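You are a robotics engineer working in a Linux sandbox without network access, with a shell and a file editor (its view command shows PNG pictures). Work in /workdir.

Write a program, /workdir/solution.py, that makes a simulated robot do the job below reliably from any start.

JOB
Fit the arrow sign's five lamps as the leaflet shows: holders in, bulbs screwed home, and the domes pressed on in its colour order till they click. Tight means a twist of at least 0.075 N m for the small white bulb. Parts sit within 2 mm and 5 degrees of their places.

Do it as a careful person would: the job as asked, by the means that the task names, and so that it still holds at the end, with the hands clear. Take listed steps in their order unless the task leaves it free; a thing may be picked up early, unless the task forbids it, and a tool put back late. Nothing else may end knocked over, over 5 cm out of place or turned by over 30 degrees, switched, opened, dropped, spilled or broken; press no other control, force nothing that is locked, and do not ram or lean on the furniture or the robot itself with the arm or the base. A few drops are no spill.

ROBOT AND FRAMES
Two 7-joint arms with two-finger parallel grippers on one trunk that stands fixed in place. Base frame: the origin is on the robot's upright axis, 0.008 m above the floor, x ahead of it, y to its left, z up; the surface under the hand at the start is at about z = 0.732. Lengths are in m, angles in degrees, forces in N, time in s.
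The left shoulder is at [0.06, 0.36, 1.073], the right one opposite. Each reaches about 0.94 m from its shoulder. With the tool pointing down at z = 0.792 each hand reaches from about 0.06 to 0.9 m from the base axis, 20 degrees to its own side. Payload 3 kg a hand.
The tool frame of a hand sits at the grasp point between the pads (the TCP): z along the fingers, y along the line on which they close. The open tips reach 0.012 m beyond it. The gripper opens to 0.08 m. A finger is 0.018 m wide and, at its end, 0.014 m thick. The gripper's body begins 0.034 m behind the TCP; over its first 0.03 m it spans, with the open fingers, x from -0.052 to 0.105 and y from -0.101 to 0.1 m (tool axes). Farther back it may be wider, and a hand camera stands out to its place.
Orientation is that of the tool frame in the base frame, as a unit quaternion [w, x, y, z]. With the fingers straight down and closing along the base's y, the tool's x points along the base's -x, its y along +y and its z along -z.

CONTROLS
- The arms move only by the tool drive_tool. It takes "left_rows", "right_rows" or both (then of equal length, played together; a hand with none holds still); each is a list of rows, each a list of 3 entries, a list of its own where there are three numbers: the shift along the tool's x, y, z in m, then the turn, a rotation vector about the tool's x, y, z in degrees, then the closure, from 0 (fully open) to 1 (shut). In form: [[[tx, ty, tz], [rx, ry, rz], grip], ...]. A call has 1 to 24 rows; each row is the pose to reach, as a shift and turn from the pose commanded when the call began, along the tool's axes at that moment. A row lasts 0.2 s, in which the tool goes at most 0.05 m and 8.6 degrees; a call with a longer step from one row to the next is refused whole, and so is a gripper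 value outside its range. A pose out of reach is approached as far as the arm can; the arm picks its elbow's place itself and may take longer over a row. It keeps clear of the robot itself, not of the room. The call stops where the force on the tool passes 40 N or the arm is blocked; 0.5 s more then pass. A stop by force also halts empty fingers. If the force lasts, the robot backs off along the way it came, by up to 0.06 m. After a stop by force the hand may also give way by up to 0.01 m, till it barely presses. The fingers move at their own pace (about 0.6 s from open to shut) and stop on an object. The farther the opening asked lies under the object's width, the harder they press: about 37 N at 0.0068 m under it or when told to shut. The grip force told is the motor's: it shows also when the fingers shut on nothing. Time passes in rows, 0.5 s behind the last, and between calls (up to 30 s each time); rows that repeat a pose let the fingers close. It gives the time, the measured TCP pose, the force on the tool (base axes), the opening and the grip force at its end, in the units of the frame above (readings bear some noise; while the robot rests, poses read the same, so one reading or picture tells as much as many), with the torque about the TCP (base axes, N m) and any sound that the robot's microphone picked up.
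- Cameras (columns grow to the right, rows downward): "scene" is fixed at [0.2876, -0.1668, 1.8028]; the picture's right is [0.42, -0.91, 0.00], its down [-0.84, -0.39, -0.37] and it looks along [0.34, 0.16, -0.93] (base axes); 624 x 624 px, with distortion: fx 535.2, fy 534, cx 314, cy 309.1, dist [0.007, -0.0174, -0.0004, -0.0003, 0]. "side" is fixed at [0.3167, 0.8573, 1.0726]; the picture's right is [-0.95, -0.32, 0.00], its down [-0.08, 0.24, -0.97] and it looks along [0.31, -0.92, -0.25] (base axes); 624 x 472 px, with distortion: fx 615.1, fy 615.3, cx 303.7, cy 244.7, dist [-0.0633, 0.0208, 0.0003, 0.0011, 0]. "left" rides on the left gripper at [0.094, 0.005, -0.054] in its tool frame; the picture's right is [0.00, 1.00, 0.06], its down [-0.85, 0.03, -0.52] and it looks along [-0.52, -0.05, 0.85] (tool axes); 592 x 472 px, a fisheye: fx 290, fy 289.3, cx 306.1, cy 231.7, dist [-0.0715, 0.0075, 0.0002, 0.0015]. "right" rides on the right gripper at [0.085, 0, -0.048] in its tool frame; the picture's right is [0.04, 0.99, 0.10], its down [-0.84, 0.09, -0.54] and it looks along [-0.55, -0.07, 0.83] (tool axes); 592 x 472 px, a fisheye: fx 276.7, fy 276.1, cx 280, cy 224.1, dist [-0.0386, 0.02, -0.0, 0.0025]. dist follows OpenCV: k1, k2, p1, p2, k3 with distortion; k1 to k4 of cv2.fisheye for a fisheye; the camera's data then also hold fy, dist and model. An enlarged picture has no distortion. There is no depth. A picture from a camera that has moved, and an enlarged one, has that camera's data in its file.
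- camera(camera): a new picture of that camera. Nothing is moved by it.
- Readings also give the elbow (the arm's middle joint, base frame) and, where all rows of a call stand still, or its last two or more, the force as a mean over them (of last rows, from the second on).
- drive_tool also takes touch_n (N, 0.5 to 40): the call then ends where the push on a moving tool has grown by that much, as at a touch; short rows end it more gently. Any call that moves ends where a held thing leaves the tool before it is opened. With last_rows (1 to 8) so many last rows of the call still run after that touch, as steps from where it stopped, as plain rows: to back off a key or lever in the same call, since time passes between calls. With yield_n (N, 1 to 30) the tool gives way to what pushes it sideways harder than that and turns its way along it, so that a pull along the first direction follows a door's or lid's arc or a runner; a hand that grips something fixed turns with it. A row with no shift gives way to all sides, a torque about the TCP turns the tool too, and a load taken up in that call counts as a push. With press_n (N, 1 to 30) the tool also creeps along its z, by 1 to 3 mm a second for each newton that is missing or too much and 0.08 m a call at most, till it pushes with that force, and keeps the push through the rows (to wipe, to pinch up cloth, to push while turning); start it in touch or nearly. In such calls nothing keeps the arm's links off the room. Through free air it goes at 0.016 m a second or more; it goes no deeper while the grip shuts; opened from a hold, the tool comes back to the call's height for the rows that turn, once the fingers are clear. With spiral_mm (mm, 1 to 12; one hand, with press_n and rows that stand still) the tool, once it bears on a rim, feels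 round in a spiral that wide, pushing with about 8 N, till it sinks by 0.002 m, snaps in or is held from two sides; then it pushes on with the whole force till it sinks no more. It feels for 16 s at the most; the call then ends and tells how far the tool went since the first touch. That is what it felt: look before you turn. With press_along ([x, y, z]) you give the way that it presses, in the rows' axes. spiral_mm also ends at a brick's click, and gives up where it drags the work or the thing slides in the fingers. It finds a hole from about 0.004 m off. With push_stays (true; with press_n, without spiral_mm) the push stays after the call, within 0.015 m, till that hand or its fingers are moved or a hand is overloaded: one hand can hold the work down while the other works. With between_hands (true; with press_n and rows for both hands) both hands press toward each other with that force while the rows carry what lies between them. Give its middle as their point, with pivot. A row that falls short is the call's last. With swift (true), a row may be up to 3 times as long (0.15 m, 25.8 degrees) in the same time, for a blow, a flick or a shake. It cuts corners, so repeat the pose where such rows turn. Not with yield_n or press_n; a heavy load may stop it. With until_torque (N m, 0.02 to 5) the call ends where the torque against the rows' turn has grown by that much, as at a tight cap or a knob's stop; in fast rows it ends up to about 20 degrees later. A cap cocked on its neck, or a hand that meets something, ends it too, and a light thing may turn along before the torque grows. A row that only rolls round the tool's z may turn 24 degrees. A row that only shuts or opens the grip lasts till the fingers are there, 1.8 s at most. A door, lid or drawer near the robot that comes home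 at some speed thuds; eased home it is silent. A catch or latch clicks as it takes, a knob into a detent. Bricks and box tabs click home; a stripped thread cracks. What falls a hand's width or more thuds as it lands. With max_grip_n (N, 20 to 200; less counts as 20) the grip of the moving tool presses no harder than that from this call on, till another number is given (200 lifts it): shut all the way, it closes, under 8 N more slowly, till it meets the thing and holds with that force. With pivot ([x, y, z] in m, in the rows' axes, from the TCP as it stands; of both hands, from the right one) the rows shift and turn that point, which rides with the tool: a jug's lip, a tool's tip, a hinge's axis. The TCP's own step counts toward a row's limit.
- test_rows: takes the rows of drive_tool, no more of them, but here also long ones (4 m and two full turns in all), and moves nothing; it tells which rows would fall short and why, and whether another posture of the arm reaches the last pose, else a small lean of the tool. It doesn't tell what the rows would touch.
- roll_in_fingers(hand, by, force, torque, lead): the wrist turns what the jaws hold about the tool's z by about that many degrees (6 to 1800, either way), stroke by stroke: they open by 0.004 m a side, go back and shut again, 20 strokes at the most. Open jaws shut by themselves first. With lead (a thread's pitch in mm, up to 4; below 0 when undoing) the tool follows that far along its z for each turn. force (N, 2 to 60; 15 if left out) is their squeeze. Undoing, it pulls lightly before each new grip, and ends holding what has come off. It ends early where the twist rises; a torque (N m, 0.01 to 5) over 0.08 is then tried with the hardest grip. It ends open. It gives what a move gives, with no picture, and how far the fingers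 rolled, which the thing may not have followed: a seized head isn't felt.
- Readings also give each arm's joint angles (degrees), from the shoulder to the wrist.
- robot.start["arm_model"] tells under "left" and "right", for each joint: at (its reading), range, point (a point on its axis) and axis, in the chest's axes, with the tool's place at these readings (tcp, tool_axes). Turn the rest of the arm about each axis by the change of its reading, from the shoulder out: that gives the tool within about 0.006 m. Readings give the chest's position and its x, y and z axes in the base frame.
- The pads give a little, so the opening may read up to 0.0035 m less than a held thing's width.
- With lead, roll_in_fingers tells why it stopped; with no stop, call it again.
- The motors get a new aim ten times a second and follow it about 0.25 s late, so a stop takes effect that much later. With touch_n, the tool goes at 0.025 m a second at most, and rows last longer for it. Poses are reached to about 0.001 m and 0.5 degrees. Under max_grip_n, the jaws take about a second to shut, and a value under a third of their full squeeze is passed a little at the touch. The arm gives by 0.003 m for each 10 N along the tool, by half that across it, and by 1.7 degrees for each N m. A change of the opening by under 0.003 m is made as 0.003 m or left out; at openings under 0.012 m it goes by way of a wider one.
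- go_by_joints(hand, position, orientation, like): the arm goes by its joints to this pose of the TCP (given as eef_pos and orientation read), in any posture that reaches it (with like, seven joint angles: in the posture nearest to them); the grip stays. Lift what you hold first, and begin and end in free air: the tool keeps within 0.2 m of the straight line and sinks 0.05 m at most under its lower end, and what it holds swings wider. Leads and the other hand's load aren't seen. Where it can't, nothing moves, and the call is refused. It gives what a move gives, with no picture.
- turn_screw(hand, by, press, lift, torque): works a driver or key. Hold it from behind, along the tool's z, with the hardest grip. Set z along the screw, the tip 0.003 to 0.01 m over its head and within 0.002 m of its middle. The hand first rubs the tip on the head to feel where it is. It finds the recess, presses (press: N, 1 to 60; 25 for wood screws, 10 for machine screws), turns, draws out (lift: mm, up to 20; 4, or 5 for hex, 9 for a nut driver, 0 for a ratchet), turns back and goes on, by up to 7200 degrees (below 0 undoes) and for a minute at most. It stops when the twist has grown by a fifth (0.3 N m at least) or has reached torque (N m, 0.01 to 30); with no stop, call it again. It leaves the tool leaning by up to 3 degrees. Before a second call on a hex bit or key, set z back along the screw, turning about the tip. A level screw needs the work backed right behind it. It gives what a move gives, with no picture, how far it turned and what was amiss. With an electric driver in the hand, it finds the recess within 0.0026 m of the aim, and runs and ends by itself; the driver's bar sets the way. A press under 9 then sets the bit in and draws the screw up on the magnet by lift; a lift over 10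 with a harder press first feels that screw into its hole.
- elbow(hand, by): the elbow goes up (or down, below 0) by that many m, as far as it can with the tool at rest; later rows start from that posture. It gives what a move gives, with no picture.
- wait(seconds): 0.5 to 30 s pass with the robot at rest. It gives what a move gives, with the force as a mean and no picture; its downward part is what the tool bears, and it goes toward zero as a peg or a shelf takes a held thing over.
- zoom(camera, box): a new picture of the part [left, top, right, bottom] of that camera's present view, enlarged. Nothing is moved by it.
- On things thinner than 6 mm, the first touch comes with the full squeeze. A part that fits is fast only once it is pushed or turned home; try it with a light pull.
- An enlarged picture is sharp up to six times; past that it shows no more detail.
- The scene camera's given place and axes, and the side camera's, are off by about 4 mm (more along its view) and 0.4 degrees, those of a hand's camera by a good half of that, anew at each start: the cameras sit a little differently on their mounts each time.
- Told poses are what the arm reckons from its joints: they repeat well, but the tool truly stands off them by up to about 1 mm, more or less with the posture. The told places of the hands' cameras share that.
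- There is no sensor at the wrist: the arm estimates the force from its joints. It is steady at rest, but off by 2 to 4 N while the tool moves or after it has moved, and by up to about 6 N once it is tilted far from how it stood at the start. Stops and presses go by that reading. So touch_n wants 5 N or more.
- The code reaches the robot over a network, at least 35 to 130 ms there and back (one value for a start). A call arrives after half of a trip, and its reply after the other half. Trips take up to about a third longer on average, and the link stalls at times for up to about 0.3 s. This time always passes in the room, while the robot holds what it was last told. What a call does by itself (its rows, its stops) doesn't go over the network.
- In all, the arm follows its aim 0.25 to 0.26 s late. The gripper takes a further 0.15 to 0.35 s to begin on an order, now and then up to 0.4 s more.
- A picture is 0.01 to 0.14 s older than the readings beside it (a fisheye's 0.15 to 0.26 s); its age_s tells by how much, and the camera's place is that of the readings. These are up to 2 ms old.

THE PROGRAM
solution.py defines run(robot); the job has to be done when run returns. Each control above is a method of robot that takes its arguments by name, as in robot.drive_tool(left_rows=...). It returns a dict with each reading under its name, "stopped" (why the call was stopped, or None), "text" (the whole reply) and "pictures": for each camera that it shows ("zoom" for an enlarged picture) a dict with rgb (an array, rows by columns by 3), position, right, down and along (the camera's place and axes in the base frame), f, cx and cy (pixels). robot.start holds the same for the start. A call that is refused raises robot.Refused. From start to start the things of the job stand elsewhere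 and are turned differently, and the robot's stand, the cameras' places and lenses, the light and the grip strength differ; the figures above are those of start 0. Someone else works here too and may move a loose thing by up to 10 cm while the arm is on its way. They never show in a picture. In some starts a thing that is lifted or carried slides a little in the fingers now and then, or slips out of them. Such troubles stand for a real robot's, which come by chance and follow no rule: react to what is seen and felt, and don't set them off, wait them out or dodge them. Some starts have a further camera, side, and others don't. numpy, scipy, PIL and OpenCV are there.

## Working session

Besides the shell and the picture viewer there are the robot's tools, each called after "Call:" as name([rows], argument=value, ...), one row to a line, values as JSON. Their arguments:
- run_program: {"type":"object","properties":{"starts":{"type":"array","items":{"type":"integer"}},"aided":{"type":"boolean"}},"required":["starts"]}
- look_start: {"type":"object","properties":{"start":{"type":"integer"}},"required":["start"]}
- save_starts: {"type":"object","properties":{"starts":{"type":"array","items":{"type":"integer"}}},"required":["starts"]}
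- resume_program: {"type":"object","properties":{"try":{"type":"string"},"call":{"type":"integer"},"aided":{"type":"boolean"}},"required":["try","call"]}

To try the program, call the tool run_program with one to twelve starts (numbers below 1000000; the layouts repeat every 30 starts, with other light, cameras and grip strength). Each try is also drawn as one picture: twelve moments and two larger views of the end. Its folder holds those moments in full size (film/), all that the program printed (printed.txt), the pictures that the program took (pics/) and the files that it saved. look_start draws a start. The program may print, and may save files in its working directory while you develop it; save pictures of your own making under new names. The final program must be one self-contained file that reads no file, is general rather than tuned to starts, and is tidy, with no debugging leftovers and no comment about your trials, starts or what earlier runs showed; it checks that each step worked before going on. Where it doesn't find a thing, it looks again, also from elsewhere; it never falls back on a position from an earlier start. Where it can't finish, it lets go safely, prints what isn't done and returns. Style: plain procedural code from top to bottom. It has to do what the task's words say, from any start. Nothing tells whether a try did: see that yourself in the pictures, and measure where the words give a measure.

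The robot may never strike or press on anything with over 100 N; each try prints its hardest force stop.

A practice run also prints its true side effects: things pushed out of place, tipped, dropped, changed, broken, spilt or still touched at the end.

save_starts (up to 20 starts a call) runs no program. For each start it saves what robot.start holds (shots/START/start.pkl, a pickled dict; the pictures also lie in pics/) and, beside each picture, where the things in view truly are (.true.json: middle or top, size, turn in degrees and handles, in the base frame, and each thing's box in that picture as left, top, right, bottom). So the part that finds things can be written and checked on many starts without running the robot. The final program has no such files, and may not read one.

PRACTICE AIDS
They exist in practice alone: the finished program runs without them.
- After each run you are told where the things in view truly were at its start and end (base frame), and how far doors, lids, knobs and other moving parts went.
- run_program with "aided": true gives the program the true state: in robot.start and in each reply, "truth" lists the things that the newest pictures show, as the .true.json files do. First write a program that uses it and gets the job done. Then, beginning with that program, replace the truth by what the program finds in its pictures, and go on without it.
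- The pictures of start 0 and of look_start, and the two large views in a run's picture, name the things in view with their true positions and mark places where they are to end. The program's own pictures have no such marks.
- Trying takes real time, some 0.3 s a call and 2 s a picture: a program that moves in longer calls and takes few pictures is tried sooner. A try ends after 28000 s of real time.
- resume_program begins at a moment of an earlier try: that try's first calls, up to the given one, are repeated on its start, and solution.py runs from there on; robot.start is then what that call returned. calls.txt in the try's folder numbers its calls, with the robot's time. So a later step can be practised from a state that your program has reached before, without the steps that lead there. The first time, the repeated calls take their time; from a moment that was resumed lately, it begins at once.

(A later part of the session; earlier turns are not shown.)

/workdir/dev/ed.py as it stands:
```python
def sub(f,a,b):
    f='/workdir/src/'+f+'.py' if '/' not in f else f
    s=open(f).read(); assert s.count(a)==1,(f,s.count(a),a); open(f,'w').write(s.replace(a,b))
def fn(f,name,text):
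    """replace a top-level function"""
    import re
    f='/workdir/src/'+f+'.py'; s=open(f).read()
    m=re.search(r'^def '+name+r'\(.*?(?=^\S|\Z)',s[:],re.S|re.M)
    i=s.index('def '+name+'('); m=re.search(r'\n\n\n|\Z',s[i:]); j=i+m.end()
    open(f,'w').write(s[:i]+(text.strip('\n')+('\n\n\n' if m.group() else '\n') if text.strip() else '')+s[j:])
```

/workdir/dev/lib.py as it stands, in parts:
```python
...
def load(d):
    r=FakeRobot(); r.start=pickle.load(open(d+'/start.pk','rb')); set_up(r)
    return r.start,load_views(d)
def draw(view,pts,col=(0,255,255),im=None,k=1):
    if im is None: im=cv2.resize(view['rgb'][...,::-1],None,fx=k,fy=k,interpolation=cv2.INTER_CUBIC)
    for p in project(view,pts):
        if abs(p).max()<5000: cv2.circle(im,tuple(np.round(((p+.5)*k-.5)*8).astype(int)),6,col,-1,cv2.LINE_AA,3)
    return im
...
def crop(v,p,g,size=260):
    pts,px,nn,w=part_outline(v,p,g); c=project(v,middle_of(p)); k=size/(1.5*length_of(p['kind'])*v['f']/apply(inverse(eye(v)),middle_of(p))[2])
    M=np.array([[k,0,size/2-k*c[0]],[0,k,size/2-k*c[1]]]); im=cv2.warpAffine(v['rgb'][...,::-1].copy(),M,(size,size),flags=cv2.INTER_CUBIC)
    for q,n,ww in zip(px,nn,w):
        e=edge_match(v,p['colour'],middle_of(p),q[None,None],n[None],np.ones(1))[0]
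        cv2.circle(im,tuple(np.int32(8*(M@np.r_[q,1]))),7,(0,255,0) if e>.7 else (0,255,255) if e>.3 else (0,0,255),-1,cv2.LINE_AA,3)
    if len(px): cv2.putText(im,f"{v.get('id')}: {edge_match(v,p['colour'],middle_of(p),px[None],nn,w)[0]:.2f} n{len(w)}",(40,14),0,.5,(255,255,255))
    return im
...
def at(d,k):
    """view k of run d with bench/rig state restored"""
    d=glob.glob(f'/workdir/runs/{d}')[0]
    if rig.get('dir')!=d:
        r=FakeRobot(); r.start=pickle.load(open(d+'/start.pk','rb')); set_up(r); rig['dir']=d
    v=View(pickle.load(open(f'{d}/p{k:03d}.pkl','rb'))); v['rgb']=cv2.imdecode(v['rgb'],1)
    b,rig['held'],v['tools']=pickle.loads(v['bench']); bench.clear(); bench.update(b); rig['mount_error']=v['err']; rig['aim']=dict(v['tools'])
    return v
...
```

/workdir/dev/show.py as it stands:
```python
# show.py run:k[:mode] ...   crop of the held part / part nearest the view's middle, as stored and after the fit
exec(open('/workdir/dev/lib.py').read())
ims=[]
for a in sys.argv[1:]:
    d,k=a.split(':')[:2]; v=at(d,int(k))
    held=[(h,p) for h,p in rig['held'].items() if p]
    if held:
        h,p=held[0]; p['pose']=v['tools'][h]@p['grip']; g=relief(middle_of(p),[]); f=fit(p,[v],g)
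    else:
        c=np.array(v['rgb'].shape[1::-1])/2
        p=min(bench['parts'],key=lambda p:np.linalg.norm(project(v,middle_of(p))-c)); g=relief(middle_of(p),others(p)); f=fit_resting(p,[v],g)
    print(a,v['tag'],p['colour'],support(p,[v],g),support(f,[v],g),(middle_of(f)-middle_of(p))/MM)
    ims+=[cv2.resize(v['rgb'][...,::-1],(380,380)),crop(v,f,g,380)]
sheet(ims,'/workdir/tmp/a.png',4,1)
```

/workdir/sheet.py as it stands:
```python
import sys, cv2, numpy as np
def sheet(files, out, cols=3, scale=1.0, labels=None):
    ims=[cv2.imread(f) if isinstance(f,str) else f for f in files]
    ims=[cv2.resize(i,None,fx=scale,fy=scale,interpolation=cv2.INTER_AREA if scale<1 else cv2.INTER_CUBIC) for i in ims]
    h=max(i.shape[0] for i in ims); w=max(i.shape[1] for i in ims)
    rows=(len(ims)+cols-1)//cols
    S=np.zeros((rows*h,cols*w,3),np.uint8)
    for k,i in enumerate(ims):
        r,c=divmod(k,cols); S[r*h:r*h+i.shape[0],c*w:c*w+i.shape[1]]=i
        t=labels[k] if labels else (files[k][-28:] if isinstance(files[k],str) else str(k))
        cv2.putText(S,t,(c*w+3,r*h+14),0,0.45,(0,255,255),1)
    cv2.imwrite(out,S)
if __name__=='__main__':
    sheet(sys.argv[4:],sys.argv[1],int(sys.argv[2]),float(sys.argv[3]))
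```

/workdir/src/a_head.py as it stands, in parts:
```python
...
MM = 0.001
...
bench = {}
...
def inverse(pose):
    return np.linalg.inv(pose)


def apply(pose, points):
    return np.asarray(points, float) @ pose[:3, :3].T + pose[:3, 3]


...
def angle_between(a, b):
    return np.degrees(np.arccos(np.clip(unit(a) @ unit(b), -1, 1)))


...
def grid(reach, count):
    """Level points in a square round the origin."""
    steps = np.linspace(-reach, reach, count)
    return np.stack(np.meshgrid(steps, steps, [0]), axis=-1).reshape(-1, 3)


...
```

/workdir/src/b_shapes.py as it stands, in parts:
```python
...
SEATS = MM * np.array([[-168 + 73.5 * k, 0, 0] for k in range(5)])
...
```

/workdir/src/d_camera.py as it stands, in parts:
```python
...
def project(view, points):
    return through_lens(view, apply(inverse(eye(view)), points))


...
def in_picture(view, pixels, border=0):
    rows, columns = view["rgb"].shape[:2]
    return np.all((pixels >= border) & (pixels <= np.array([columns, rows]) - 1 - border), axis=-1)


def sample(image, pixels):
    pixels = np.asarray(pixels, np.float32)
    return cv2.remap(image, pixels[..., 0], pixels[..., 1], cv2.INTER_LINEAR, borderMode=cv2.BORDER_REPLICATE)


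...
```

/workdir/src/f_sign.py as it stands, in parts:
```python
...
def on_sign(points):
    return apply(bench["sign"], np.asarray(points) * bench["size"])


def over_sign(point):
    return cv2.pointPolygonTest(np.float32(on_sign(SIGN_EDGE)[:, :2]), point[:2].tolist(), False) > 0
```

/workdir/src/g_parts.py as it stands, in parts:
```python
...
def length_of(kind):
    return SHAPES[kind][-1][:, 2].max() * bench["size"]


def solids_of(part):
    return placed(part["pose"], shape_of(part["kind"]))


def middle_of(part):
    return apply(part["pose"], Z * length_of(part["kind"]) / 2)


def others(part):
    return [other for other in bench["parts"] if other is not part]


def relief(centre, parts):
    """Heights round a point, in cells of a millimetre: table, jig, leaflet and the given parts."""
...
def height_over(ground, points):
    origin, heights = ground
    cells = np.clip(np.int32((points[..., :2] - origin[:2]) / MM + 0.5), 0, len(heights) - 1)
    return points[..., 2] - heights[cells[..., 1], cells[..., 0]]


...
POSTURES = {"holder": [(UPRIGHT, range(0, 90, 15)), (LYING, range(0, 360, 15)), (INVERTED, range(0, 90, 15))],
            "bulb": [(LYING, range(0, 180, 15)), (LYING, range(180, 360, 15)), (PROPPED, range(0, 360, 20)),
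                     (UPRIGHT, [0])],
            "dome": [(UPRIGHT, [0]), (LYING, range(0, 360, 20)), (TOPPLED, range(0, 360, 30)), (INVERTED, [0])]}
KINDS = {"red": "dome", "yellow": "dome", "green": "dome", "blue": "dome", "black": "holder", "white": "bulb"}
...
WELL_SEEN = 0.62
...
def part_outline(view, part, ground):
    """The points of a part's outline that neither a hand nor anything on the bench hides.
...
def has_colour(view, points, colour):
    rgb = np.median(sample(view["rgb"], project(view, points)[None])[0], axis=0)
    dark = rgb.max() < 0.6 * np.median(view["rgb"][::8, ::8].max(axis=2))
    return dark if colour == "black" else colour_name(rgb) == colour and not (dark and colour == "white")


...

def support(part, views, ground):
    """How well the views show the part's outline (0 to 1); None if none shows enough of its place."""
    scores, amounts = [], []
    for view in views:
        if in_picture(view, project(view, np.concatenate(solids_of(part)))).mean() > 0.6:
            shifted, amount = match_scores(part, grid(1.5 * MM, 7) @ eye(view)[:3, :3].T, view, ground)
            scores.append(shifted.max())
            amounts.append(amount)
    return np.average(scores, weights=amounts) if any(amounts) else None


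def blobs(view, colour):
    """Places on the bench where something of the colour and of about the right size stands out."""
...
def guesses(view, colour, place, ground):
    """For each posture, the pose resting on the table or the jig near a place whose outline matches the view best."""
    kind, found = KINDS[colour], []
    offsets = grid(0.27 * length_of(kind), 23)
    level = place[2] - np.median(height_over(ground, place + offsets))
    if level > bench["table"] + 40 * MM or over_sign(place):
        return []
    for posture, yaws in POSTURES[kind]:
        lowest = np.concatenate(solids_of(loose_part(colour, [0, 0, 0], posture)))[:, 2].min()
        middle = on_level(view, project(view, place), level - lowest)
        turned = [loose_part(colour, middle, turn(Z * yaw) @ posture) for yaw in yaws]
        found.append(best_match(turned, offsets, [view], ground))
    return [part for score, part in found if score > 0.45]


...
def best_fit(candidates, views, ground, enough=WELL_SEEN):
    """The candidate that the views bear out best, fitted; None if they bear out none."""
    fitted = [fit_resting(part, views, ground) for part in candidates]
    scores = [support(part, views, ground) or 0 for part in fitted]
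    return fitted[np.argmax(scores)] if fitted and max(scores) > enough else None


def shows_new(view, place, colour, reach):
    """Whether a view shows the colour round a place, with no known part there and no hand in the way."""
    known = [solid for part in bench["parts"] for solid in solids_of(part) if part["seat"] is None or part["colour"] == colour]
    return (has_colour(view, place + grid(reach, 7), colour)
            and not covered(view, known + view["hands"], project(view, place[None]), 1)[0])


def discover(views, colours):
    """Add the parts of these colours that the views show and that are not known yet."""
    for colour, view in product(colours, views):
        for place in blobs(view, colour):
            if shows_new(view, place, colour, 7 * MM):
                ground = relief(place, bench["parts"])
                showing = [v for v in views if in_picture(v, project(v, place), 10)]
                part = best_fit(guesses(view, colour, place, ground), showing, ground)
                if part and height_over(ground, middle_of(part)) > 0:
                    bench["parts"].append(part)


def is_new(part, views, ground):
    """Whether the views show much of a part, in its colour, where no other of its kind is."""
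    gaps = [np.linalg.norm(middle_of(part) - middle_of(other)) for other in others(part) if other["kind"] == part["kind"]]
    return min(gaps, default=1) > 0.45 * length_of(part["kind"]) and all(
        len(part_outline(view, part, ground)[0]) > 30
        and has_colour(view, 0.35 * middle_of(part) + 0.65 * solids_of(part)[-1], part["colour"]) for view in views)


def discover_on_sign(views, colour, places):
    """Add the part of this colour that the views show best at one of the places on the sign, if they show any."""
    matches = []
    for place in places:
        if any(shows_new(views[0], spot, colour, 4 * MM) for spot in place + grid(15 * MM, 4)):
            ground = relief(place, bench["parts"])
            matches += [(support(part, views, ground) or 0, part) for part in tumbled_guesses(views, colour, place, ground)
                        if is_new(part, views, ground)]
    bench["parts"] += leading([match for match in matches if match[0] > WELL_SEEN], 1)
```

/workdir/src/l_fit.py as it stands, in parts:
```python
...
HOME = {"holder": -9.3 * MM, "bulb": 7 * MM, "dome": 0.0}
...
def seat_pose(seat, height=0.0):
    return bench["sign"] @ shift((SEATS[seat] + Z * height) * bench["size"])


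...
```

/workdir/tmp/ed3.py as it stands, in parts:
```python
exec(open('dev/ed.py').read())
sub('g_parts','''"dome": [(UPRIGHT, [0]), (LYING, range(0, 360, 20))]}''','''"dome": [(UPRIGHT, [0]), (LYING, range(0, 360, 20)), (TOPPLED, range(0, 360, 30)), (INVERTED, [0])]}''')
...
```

View /workdir/tmp/a.png

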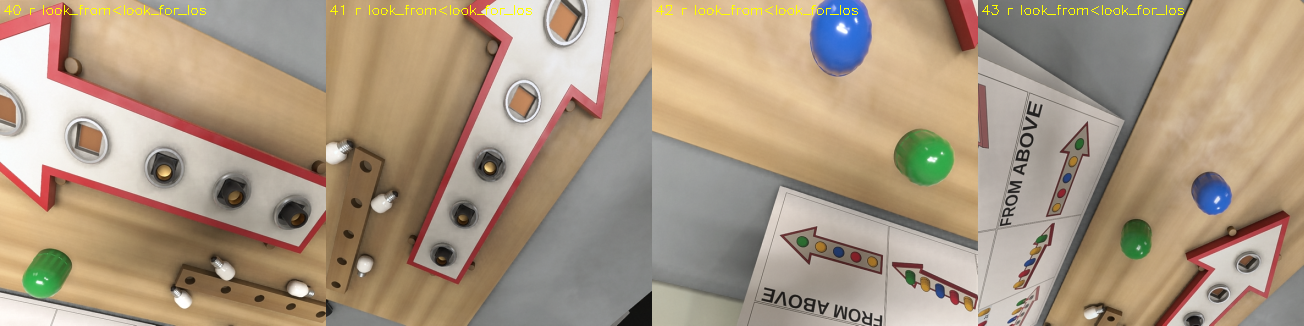

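```bash
cd /workdir && cat > tmp/q.py <<'E'
exec(open('/workdir/dev/lib.py').read())
v=at('027_start22',74)
for p in bench['parts']:
    if p['colour']=='white': print(middle_of(p)/MM, p['seat'], angle_between(Z,p['pose'][:3,2]))
st=pickle.load(open('/workdir/runs/027_start22/start.pk','rb'))
for t in st['truth']:
    if 'bulb' in t['name']: print(t['name'], np.array(t['centre'])/MM)
v=at('027_start22',73)
print(v['tag'])
for t in v['truth']:
    if 'bulb' in t['name']: print(t['name'], np.array(t['centre'])/MM)
for k in (44,46):
    V=[at('027_start14',k+1),at('027_start14',k)][::-1]
    p=dict(kind='holder',colour='black',seat=None,pose=seat_pose(2,HOME['holder']))
    g=relief(middle_of(p),bench['parts'])
    print(k,support(p,V,g),[support(p,[w],g) for w in V],is_new(p,V,g),[len(part_outline(w,p,g)[0]) for w in V],[has_colour(w,0.35 * middle_of(p) + 0.65 * solids_of(p)[-1],'black') for w in V])
    m=SEATS[[1,4]][(k-44)//2]
    P=on_sign(m+MM*np.array(list(product(np.arange(-3,3)*36.75,(-18,18),[20]))))
    print([any(shows_new(V[0], spot, 'black', 4 * MM) for spot in place + grid(15 * MM, 4)) for place in P])
E
python3 tmp/q.py; python3 dev/show.py 027_start22:73 027_start22:74 027_start1:170 027_start1:169
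```

```text
[735.67 355.26 756.64] None 89.99991133415367
[829.35 196.09 756.54] None 89.99963609710574
[843.72 150.93 756.63] None 90.00004970180815
[764.3  125.22 756.38] None 90.00015754624275
[881.78 246.03 756.61] None 89.94957226190557
small white bulb [817. 321. 756.]
small white bulb [735. 355. 756.]
small white bulb [764. 125. 756.]
small white bulb [829. 196. 756.]
small white bulb [844. 151. 756.]
look_from<look_for_lost<fit_part
small white bulb [645. 227. 799.]
small white bulb [736. 355. 756.]
small white bulb [765. 125. 756.]
small white bulb [830. 196. 756.]
small white bulb [844. 151. 756.]
44 0.7152875799362006 [np.float64(0.6882364339158576), np.float64(0.7415431040147688)] False [66, 68] [np.False_, np.True_]
[False, False, True, True, False, False, False, False, False, False, False, False]
46 0.7250644905029935 [np.float64(0.7007372093529128), np.float64(0.7543277417414963)] True [83, 69] [np.True_, np.True_]
[True, True, False, False, False, False, False, False, False, False, False, False]
027_start22:73 look_from<look_for_lost<fit_part black 0.2308625075899697 0.23778099030110603 [-0.82 -1.01  0.24]
027_start22:74 come_down<take<fit_part white 0.8286693738341041 0.8301292599541163 [0.02 0.14 0.53]
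027_start1:170 come_down<take<fit_part white 0.8505537886588286 0.8609234861685121 [ 0.35 -1.38  0.67]
027_start1:169 seat_views<seen_in_seat<check_seated white 0.599297301607097 0.7670197444319782 [-1.52 -1.45  0.94]
```

View /workdir/tmp/a.png

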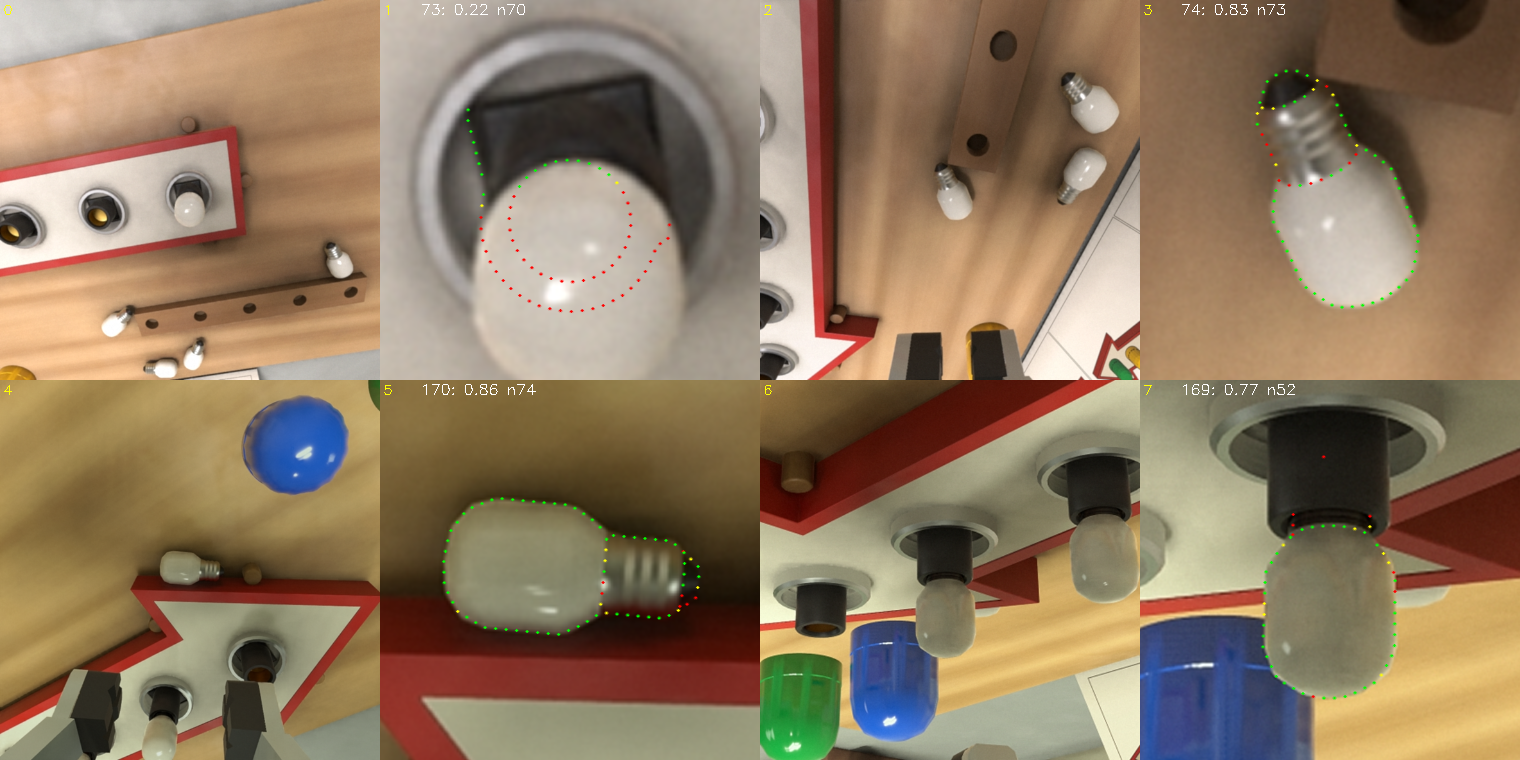

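```bash
cd /workdir && cat > tmp/q.py <<'E'
exec(open('/workdir/dev/lib.py').read())
v=at('027_start22',74)
p=[p for p in bench['parts'] if p['colour']=='white'][-1]
v=at('027_start22',73)
print(len([p for p in bench['parts'] if p['colour']=='white']))
g=relief(middle_of(p),others(p))
print(support(p,[v],g), apply(inverse(bench['jig']),middle_of(p))/MM, bench['leaflet']/MM, project(v,middle_of(p)), v['rgb'].shape, len(part_outline(v,p,g)[0]))
im=draw(v,part_outline(v,p,g)[0])
cv2.imwrite('tmp/a.png',np.hstack([im,cv2.resize(crop(v,p,g),(im.shape[0],im.shape[0]))]))
E
python3 tmp/q.py
```

```text
4
0.6562915530659458 [-187.3   237.08  -10.32] 239.37039185302595 [377.21 588.58] (592, 592, 3) 35
```

View /workdir/tmp/a.png

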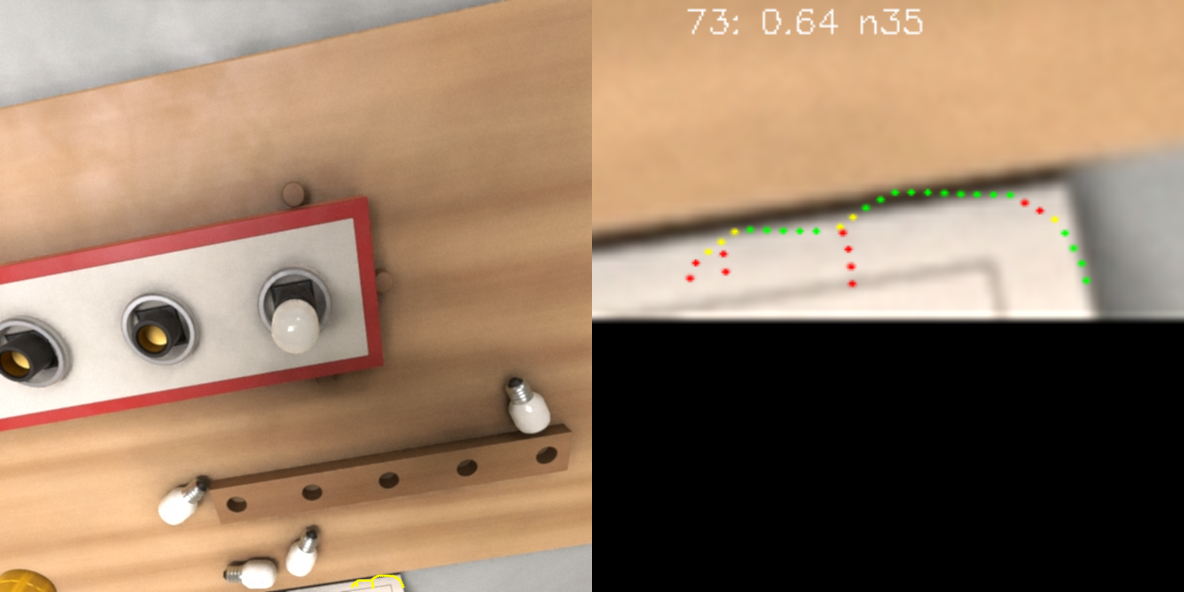

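```bash
cd /workdir && cat > tmp/e1.py <<'E'
exec(open('dev/ed.py').read())
sub('g_parts','''def support(part, views, ground):''','''def share_in_picture(part, view):
    return in_picture(view, project(view, np.concatenate(solids_of(part)))).mean()


def support(part, views, ground):''')
sub('g_parts','''        if in_picture(view, project(view, np.concatenate(solids_of(part)))).mean() > 0.6:''','''        if share_in_picture(part, view) > 0.6:''')
sub('g_parts','''                if part and height_over(ground, middle_of(part)) > 0:''','''                if part and share_in_picture(part, view) > 0.9 and height_over(ground, middle_of(part)) > 0:''')
sub('g_parts','''    return min(gaps, default=1) > 0.45 * length_of(part["kind"]) and all(
        len(part_outline(view, part, ground)[0]) > 30
        and has_colour(view, 0.35 * middle_of(part) + 0.65 * solids_of(part)[-1], part["colour"]) for view in views)''',
'''    inner = 0.35 * middle_of(part) + 0.65 * solids_of(part)[-1]
    return (min(gaps, default=1) > 0.45 * length_of(part["kind"])
            and all(len(part_outline(view, part, ground)[0]) > 30 for view in views)
            and any(has_colour(view, inner, part["colour"]) for view in views))''')
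sub('g_parts','''        if any(shows_new(views[0], spot, colour, 4 * MM) for spot in place + grid(15 * MM, 4)):''','''        if any(shows_new(view, spot, colour, 4 * MM) for view in views for spot in place + grid(15 * MM, 4)):''')
E
python3 tmp/e1.py
cat > tmp/q.py <<'E'
import glob,pickle,re
out=[]
for d in sorted(glob.glob('/workdir/runs/02[4-7]_*')):
    try: L=open(d+'/notes.txt').read().split('\n')
    except: continue
    seen=set()
    for l in L:
        if 'discover_on_sign' in l:
            k=int(l.split()[1][1:])-2
            if k not in seen and len(seen)<4: seen.add(k); out.append((d.split('/')[-1],k,l[l.index(':')+1:][:60]))
for o in out: print(*o)
E
python3 tmp/q.py; ls dev; nproc
```

```text
025_start0 106 
025_start0 108  ('white', array([ 576.3, -122.8,  795.5]), 'err [-0.7 -0.8 
025_start11 28  ('black', array([622. , 306.1, 772.3]), 'err [ 1.   1.1 -1.
025_start11 52  ('black', array([661.8, 238.1, 783.2]), 'err [-0.2  0.1  0.
025_start11 70 
025_start11 72 
025_start13 28  ('black', array([634.9, 220.7, 773. ]), 'err [ 1.9 -0.3 -1.
025_start19 28  ('black', array([587.4, 225.1, 774.7]), 'err [ 0.4  0.1 -0.
025_start19 61 
025_start19 63 
025_start19 77 
025_start22 93  ('white', array([643.5, 153.8, 799.3]), 'err [-0.5 -0.2  0.
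025_start3 28  ('black', array([618.5,  13.2, 771.6]), 'err [ 0.5  1.2 -1.
025_start3 90 
025_start3 92 
025_start3 172 
025_start5 26  ('black', array([620.1, 116.7, 785.1]), 'err [ 1.1 -0.3 -1.
025_start7 31  ('black', array([619.4, 122.9, 773.8]), 'err [-0.6  0.9  0.
025_start7 85  ('white', array([628.8,  47.7, 801.6]), 'err [-0.2  0.7  0.
025_start7 155  ('red', array([628.3,  47.2, 796.9]), 'err [-0.7 -0.8 -0.1]
027_start1 28  ('black', array([657.4,  93.3, 769. ]), 'err [ 0.4 -0.7 -0.
027_start1 48  ('black', array([650.4,  22.9, 766.4]), 'err [-0.6 -1.1 -0.
027_start1 80 
027_start1 82  ('black', array([ 624.6, -197.6,  768.6]), 'err [-1.4  0.4 
027_start11 37  ('black', array([622.4, 238.6, 775.4]), 'err [ 0.4  0.6 -0.
027_start11 89  ('white', array([621.1, 305.8, 801.6]), 'err [ 0.1 -0.2 -0.
027_start11 133 
027_start11 135 
027_start13 28  ('black', array([635.4, 224.9, 770.5]), 'err [ 2.4 -0.1 -0.
027_start13 67 
027_start13 69  ('black', array([564.9, -48.4, 773.7]), 'err [ 2.9  0.6 -2.
027_start13 99  ('white', array([634.4, 224.6, 798.5]), 'err [ 1.4 -0.4  0.
027_start14 26  ('black', array([607.2, -38.1, 772.2]), 'err [ 1.2  0.9 -0.
027_start14 44 
027_start14 46 
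027_start14 64 
027_start2 41  ('black', array([597.3, -27.5, 776.1]), 'err [ 0.3  0.5 -2.
027_start4 41 
027_start4 43 
027_start4 53  ('black', array([588.9,  -3.4, 777.7]), 'err [ 0.9 -0.4 -0.
027_start4 71 
027_start5 32  ('black', array([622. ,  44.7, 783.8]), 'err [-0.  -0.3 -0.
c1.py
dim1.py
dim2.py
dim3.py
drop.py
e1.py
e2.py
e3.py
e4.py
ed.py
ev.sh
lib.py
log.py
m0.py
mem.py
o1.py
plan_all.py
prof.py
show.py
stats.py
t1.py
t10.py
t11.py
t12.py
t13.py
t14.py
t15.py
t16.py
t2.py
t3.py
t4.py
t5.py
t6.py
t7.py
t8.py
t9.py
2
```

```bash
cd /workdir; for f in dev/t?.py dev/t1[0-4].py; do echo "$f: $(head -1 $f | cut -c1-100)"; done; timeout 560 python3 dev/t15.py 027_start14:44:black 027_start14:46:black 025_start0:106:white,black 025_start11:70:white,black 025_start11:72:white,black 025_start19:61:white,black 025_start3:90:white,black 025_start3:172:white,red 027_start11:133:white,black 027_start4:41:white,black 027_start4:43:white,black 027_start13:67:white,black
```

```text
-dev/t1.py: exec(open('dev/lib.py').read())
dev/t2.py: exec(open('dev/lib.py').read())
dev/t3.py: exec(open('dev/lib.py').read())
dev/t4.py: exec(open('dev/lib.py').read())
dev/t5.py: exec(open('dev/lib.py').read())
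dev/t6.py: exec(open('dev/lib.py').read())
dev/t7.py: exec(open('/workdir/dev/lib.py').read())
dev/t8.py: exec(open('dev/lib.py').read())
dev/t9.py: exec(open('dev/lib.py').read())
dev/t10.py: exec(open('dev/lib.py').read())
dev/t11.py: exec(open('dev/lib.py').read())
dev/t12.py: exec(open('dev/lib.py').read())
dev/t13.py: exec(open('/workdir/dev/lib.py').read())
dev/t14.py: exec(open('/workdir/dev/lib.py').read())
027_start14:44:black black 0.71 [-0.58 -0.09  0.04] 0/0 20s 0s head 0.0 [ 0.    0.   29.08] [-0.08  0.25  0.  ] skew 0.00
027_start14:46:black black 0.57 [ -7.92 -68.26   0.85] 131/0 19s 0s foot 2.1 [-6.04  0.5  -1.05] [-11.24   0.25   0.  ] skew -0.00
025_start0:106:white,black white 0.68 [ -2.11  -6.87 -17.35] 150/0 19s 0s NO GRIP
025_start0:106:white,black black 0.55 [-3.59 -2.48 13.87] 168/0 17s 0s NO GRIP
025_start11:70:white,black white 0.75 [-204.38  -15.66   13.41] 7/90 21s 0s NO GRIP
025_start11:70:white,black black 0.56 [-2.86  1.39 12.43] 162/0 15s 0s NO GRIP
025_start11:72:white,black white 0.56 [-196.56 -227.01    3.05] 75/90 20s 1s NO GRIP
025_start11:72:white,black black 0.70 [ 0.7   0.26 -0.79] 51/54 15s 0s carry 4.8 [-3.87  3.71 25.09] [ 0.49 -0.44  0.  ] skew 0.00
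025_start19:61:white,black white 0.70 [-136.27   52.1    12.96] 15/90 19s 0s NO GRIP
025_start3:90:white,black white 0.77 [ -4.95  -1.43 -22.88] 47/0 20s 0s NO GRIP
025_start3:172:white,red nothing
027_start11:133:white,black white 0.61 [ -0.36  -7.06 -16.45] 159/0 20s 0s NO GRIP
027_start11:133:white,black black 0.66 [-2.49  1.54 12.3 ] 161/0 9s 0s NO GRIP
027_start4:41:white,black black 0.61 [-1.5   0.85  0.85] 62/45 35s 0s carry 4.9 [-5.77 -1.84 24.04] [-0.72  1.95  0.  ] skew 0.00
027_start4:43:white,black white 0.72 [-184.25  -79.44    9.98] 46/90 18s 0s NO GRIP
027_start4:43:white,black black 0.51 [ -0.68 -75.17 -13.61] 88/45 12s 1s NO GRIP
027_start13:67:white,black white 0.77 [-166.33  -44.71   13.94] 4/90 20s 0s NO GRIP
```

```bash
cd /workdir && cat > tmp/q.py <<'E'
exec(open('/workdir/dev/lib.py').read())
ims=[]
for d,k in (('027_start14',44),('027_start14',46)):
    V=[at(d,k+1),at(d,k)][::-1]
    p=dict(kind='holder',colour='black',seat=None,pose=seat_pose(2,HOME['holder']))
    g=relief(middle_of(p),bench['parts'])
    for w in V:
        for f in (0.65,0.8,0.9):
            pts=(1-f) * middle_of(p) + f * solids_of(p)[-1]
            rgb = np.median(sample(w["rgb"], project(w, pts)[None])[0], axis=0)
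            print(k,f,rgb,np.median(w["rgb"][::8, ::8].max(axis=2)))
        ims.append(crop(w,p,g))
cv2.imwrite('tmp/a.png',np.hstack(ims))
E
python3 tmp/q.py
```

```text
44 0.65 [130.  112.   82.5] 144.0
44 0.8 [73.  62.5 49.5] 144.0
44 0.9 [111.5 108.  108. ] 144.0
44 0.65 [49.  37.  35.5] 140.0
44 0.8 [48.  40.5 38. ] 140.0
44 0.9 [50. 47. 44.] 140.0
46 0.65 [51. 35. 28.] 186.0
46 0.8 [45.5 37.  34.5] 186.0
46 0.9 [48.5 45.5 42.5] 186.0
46 0.65 [52.  42.  39.5] 162.0
46 0.8 [53.5 47.  40.5] 162.0
46 0.9 [53. 50. 47.] 162.0
```

View /workdir/tmp/a.png

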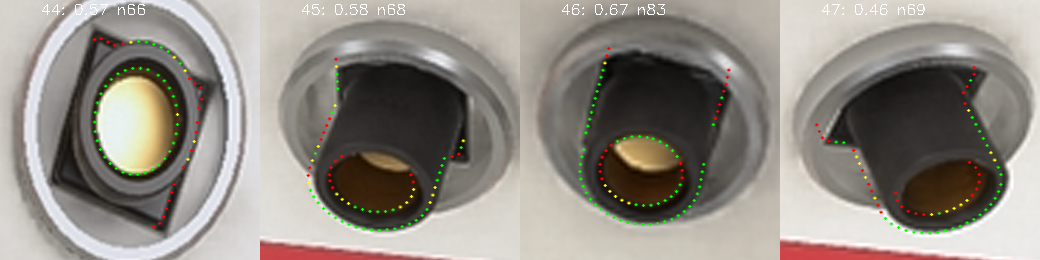

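```bash
cd /workdir && cat > tmp/e1.py <<'E'
exec(open('dev/ed.py').read())
fn('g_parts','is_new','''def is_new(part, views, ground):
    """Whether the views show much of a part, in its colour, where no other of its kind is.

    Glare may hide the colour in one view; but white, which is also the sign's, has to show in all.
    """
    gaps = [np.linalg.norm(middle_of(part) - middle_of(other)) for other in others(part) if other["kind"] == part["kind"]]
    coloured = [has_colour(view, 0.35 * middle_of(part) + 0.65 * solids_of(part)[-1], part["colour"]) for view in views]
    return (min(gaps, default=1) > 0.45 * length_of(part["kind"])
            and (all(coloured) if part["colour"] == "white" else any(coloured))
            and all(len(part_outline(view, part, ground)[0]) > 30 for view in views))
''')
E
python3 tmp/e1.py; sed -n '/^def is_new/,$p' src/g_parts.py
cat > dev/t17.py <<'E'
# survey discovery on logged runs
exec(open('/workdir/dev/lib.py').read())
from multiprocessing import Pool
def one(d):
    V=[at(d,k) for k in range(6,18)]; v=at(d,18); old=bench['parts']; bench['parts']=[]
    assert all(w['tag'].startswith('look_from<scan') for w in V)
    discover(V,KINDS)
    return f"{d} {len(old)} {len(bench['parts'])}"
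cv2.setNumThreads(1)
D=[p.split('/')[-1] for a in sys.argv[1:] for p in sorted(glob.glob('/workdir/runs/'+a))]
with Pool(2) as p: print(' | '.join(p.imap(one,D)))
E
timeout 570 python3 dev/t17.py '023*' '022*' '027*'
```

```text
def is_new(part, views, ground):
    """Whether the views show much of a part, in its colour, where no other of its kind is.

    Glare may hide the colour in one view; but white, which is also the sign's, has to show in all.
    """
    gaps = [np.linalg.norm(middle_of(part) - middle_of(other)) for other in others(part) if other["kind"] == part["kind"]]
    coloured = [has_colour(view, 0.35 * middle_of(part) + 0.65 * solids_of(part)[-1], part["colour"]) for view in views]
    return (min(gaps, default=1) > 0.45 * length_of(part["kind"])
            and (all(coloured) if part["colour"] == "white" else any(coloured))
            and all(len(part_outline(view, part, ground)[0]) > 30 for view in views))


def discover_on_sign(views, colour, places):
    """Add the part of this colour that the views show best at one of the places on the sign, if they show any."""
    matches = []
    for place in places:
        if any(shows_new(view, spot, colour, 4 * MM) for view in views for spot in place + grid(15 * MM, 4)):
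            ground = relief(place, bench["parts"])
            matches += [(support(part, views, ground) or 0, part) for part in tumbled_guesses(views, colour, place, ground)
                        if is_new(part, views, ground)]
    bench["parts"] += leading([match for match in matches if match[0] > WELL_SEEN], 1)


023_start20 15 15 | 023_start21 15 15 | 023_start22 15 15 | 023_start23 15 15 | 023_start26 15 15 | 023_start27 15 15 | 023_start29 15 15 | 023_start58 15 15 | 022_start1 15 14 | 022_start10 15 15 | 022_start12 15 15 | 022_start16 15 15 | 022_start17 15 15 | 022_start18 15 15 | 022_start8 15 15 | 022_start9 15 15 | 027_start1 15 14 | 027_start11 15 15 | 027_start13 15 15 | 027_start14 15 15 | 027_start2 15 15 | 027_start22 15 15 | 027_start4 15 15 | 027_start5 15 15
```

```bash
cd /workdir && cat > tmp/q.py <<'E'
exec(open('/workdir/dev/lib.py').read())
res=[]
for d in sorted(glob.glob('runs/02[0-7]_*')):
    d=d.split('/')[-1]
    try: V=[at(d,k) for k in range(6,18)]; v=at(d,18)
    except Exception as e: continue
    if not all(w['tag'].startswith('look_from<scan') for w in V): continue
    for p in bench['parts']:
        s=sorted([share_in_picture(p,w) for w in V])[::-1]
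        m=max(min(project(w,middle_of(p)).min(), (592-project(w,middle_of(p))).min()) for w in V)
        res.append((m,s[0],s[1],d,p['colour'],apply(inverse(bench['jig']),middle_of(p))/MM,middle_of(p)/MM))
for r in sorted(res,key=lambda r:r[0])[:10]: print(*r)
d='022_start1'
V=[at(d,k) for k in range(6,18)]; v=at(d,18)
ims=[cv2.resize(draw(w,np.concatenate([np.concatenate(solids_of(p)) for p in bench['parts']])[::5]),(250,250),interpolation=cv2.INTER_AREA) for w in V]
cv2.imwrite('tmp/a.png',np.vstack([np.hstack(ims[:6]),np.hstack(ims[6:])]))
E
python3 tmp/q.py
```

```text
71.67582772582898 1.0 0.0 025_start13 white [-459.51  244.15  -18.27] [904.88 495.59 747.79]
72.41913560766488 1.0 0.0 027_start13 white [-459.24  243.82  -18.27] [904.37 495.27 747.59]
73.20500339190244 1.0 0.5416666666666666 025_start19 red [ 273.15 -238.58   -1.83] [ 376.09 -232.03  767.44]
96.92911125474637 1.0 1.0 025_start19 black [-203.09 -233.68  -14.29] [352.29 243.65 754.98]
101.24545867427167 1.0 1.0 024_start58 white [-250.37  236.92  -11.48] [818.16 166.97 759.01]
101.75155360298777 1.0 1.0 023_start58 white [-249.5   236.94  -10.96] [818.48 165.88 759.42]
109.96776645012915 1.0 0.6164772727272727 021_start15 white [-326.21  230.74  -10.41] [806.26 320.41 750.56]
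116.3803086118794 1.0 1.0 021_start24 white [-241.44  227.51  -10.68] [834.47  46.56 751.1 ]
119.7429222664361 1.0 1.0 023_start29 yellow [385.15   0.23   3.74] [ 615.32 -374.36  773.72]
120.0757309639053 1.0 1.0 024_start29 yellow [384.54   0.24   3.78] [ 615.46 -373.69  774.03]
```

View /workdir/tmp/a.png

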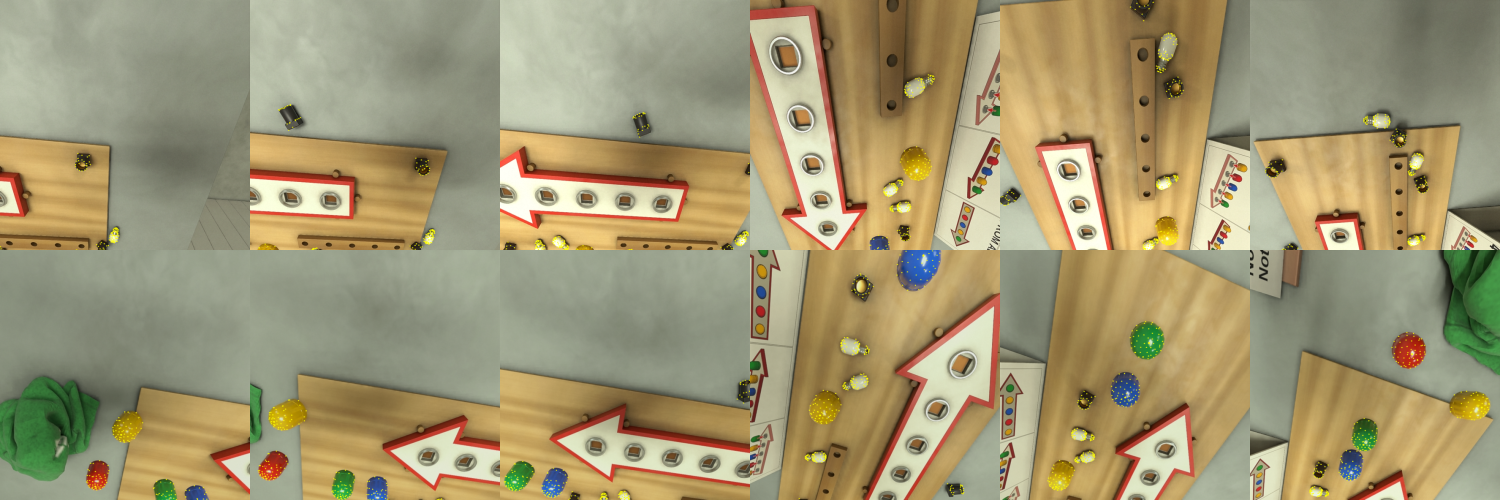

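```bash
cd /workdir && cat > tmp/e1.py <<'E'
exec(open('dev/ed.py').read())
sub('g_parts','''                if part and share_in_picture(part, view) > 0.9 and height_over(ground, middle_of(part)) > 0:''',
'''                whole = part and any(share_in_picture(part, v) > 0.9 for v in showing)
                if whole and height_over(ground, middle_of(part)) > 0:''')
E
python3 tmp/e1.py; timeout 570 python3 dev/t17.py '022_start1' '027_start1'
cat > tmp/q.py <<'E'
exec(open('/workdir/dev/lib.py').read())
d='022_start1'
V=[at(d,k) for k in range(6,18)]; v=at(d,18)
p=max([p for p in bench['parts'] if p['kind']=='bulb'],key=lambda p:middle_of(p)[1])
w=V[5]; g=relief(middle_of(p),others(p)); bench['parts']=others(p)
print(middle_of(p)/MM, support(p,[w],g))
for pl in blobs(w,'white'):
    if np.linalg.norm(pl-middle_of(p))<.04:
        print(pl/MM, shows_new(w,pl,'white',7*MM), [middle_of(q)/MM for q in guesses(w,'white',pl,g)], pl[2] - np.median(height_over(g, pl + grid(0.27 * length_of('bulb'), 23))))
cv2.imwrite('tmp/a.png',crop(w,p,g))
E
python3 tmp/q.py
```

```text
022_start1 15 15 | 027_start1 15 15
[782.1  315.17 741.4 ] 0.8626154069414682
[789.57 313.68 748.36] True [array([782.33, 314.45, 742.36]), array([782.33, 315.48, 742.36]), array([783.37, 316.01, 744.85]), array([788.56, 317.67, 752.59])] 0.7316297292709351
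```

```bash
cd /workdir && cat > tmp/q.py <<'E'
exec(open('/workdir/dev/lib.py').read())
d='022_start1'
V=[at(d,k) for k in range(6,18)]; v=at(d,18)
P=list(bench['parts']); ims=[]
for p in P:
    bench['parts']=[q for q in P if q is not p]; g=relief(middle_of(p),bench['parts'])
    for w in V:
        if share_in_picture(p,w)>0.9:
            B=[pl for pl in blobs(w,p['colour']) if np.linalg.norm((pl-middle_of(p))[:2])<.025]
            r=[(bool(shows_new(w,pl,p['colour'],7*MM)),len(guesses(w,p['colour'],pl,g))) for pl in B]
            if not any(a and b for a,b in r): print(p['colour'],middle_of(p)/MM,w['id'],r); ims.append(crop(w,p,g))
cv2.imwrite('tmp/a.png',np.hstack(ims))
E
python3 tmp/q.py
```

```text
white [ 776.38 -130.58  750.74] 10 []
```

View /workdir/tmp/a.png

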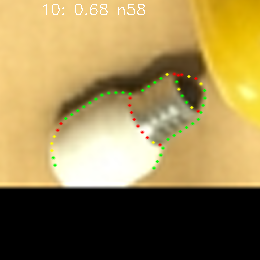

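```bash
cd /workdir && cat > tmp/q.py <<'E'
exec(open('/workdir/dev/lib.py').read())
d='022_start1'
V=[at(d,k) for k in range(6,18)]; v=at(d,18)
P=list(bench['parts']); bench['parts']=[]; ims=[]
views=V
for colour, view in product(KINDS, views):
    for place in blobs(view, colour):
        if shows_new(view, place, colour, 7 * MM):
            ground = relief(place, bench["parts"])
            showing = [v for v in views if in_picture(v, project(v, place), 10)]
            G=guesses(view, colour, place, ground)
            part = best_fit(G, showing, ground,0)
            near=min(np.linalg.norm(middle_of(p)-place) for p in P if p['colour']==colour)
            if near<.025 and not (part and support(part,showing,ground)>.7 and share_in_picture(part,view)>.9):
                print(colour,view['id'],place/MM,len(G),part and (middle_of(part)/MM,support(part,showing,ground),share_in_picture(part,view),height_over(ground, middle_of(part))),[w['id'] for w in showing])
                if part: ims+=[crop(w,part,ground) for w in showing]
            if part and support(part,showing,ground)>WELL_SEEN and share_in_picture(part,view)>.9 and height_over(ground, middle_of(part)) > 0: bench['parts'].append(part)
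print(len(bench['parts']))
cv2.imwrite('tmp/a.png',np.hstack(ims[:6]))
E
python3 tmp/q.py
```

```text
black 6 [808.96 287.04 747.75] 3 (array([812.89, 285.18, 754.97]), np.float64(0.7445388187589895), np.float64(0.4107142857142857), np.float64(0.014751931165289611)) [6, 11]
black 10 [811.11 280.49 747.75] 3 (array([813.35, 284.85, 755.47]), np.float64(0.7573772991898399), np.float64(0.4642857142857143), np.float64(0.015256650804237104)) [10, 11]
black 11 [815.41 295.29 747.75] 1 (array([818.13, 284.88, 742.59]), np.float64(0.5190937027409464), np.float64(1.0), np.float64(0.0023727689703965105)) [11]
14
```

```bash
cd /workdir && cat > tmp/e1.py <<'E'
exec(open('dev/ed.py').read())
sub('g_parts','''    level = place[2] - np.median(height_over(ground, place + offsets))
    if level > bench["table"] + 40 * MM or over_sign(place):
        return []
    for posture, yaws in POSTURES[kind]:''','''    levels = np.sort(place[2] - height_over(ground, place + offsets))
    if np.median(levels) > bench["table"] + 40 * MM or over_sign(place):
        return []
    for level, (posture, yaws) in product({levels[len(levels) // 4], levels[-len(levels) // 4]}, POSTURES[kind]):''')
E
python3 tmp/e1.py; python3 tmp/q.py; time timeout 570 python3 dev/t17.py '023*' '022*' '027*'
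```

```text
black 6 [808.96 287.04 747.75] 3 (array([812.89, 285.18, 754.97]), np.float64(0.7445388187589895), np.float64(0.4107142857142857), np.float64(0.014751931165289611)) [6, 11]
black 10 [811.11 280.49 747.75] 3 (array([813.35, 284.85, 755.47]), np.float64(0.7573772991898399), np.float64(0.4642857142857143), np.float64(0.015256650804237104)) [10, 11]
black 11 [815.41 295.29 747.75] 2 (array([818.13, 284.88, 742.59]), np.float64(0.5190937027409464), np.float64(1.0), np.float64(0.0023727689703965105)) [11]
14
023_start20 15 15 | 023_start21 15 15 | 023_start22 15 15 | 023_start23 15 15 | 023_start26 15 15 | 023_start27 15 15 | 023_start29 15 15 | 023_start58 15 15 | 022_start1 15 15 | 022_start10 15 15 | 022_start12 15 15 | 022_start16 15 15 | 022_start17 15 15 | 022_start18 15 15 | 022_start8 15 15 | 022_start9 15 15 | 027_start1 15 15 | 027_start11 15 15 | 027_start13 15 15 | 027_start14 15 15 | 027_start2 15 15 | 027_start22 15 15 | 027_start4 15 15 | 027_start5 15 15
real	5m51.750s
user	10m55.348s
sys	0m0.973s
```

```bash
cd /workdir && cat > tmp/q2.py <<'E'
exec(open('/workdir/dev/lib.py').read())
d='022_start1'
w=at(d,11); v=at(d,18)
p=min(bench['parts'],key=lambda p:np.linalg.norm(middle_of(p)-[.813,.285,.755]))
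bench['parts']=[q for q in bench['parts'] if q['kind']=='dome']
pl=np.array([815.41,295.29,747.75])*MM; g=relief(pl,bench['parts'])
print(middle_of(p)/MM,angle_between(Z,p['pose'][:3,2]),support(p,[w],g), project(w,pl),project(w,middle_of(p)), [b/MM for b in blobs(w,'black')])
G=guesses(w,'black',pl,g)
cv2.imwrite('tmp/a.png',np.hstack([crop(w,q,g) for q in [p]+G]))
E
python3 tmp/q2.py
```

```text
[812.89 285.18 754.97] 5.350885772932228 0.7445388187589895 [352.25 309.55] [351.45 327.69] [array([594.21, 273.6 , 747.75]), array([845.78, 195.53, 747.75]), array([636.14, 143.48, 747.75]), array([675.17, 139.14, 747.75]), array([815.41, 295.29, 747.75]), array([695.41, 136.25, 747.75]), array([708.43, 110.23, 747.75]), array([647.7 ,  79.87, 747.75]), array([916.62, 107.34, 747.75]), array([837.1 ,  46.61, 747.75]), array([790.84,  66.85, 747.75]), array([796.62, 121.79, 747.75]), array([959.99, -11.22, 747.75]), array([702.64,  85.65, 747.75]), array([806.74, 233.12, 747.75]), array([698.3 ,  45.17, 747.75]), array([800.96, 176.73, 747.75])]
```

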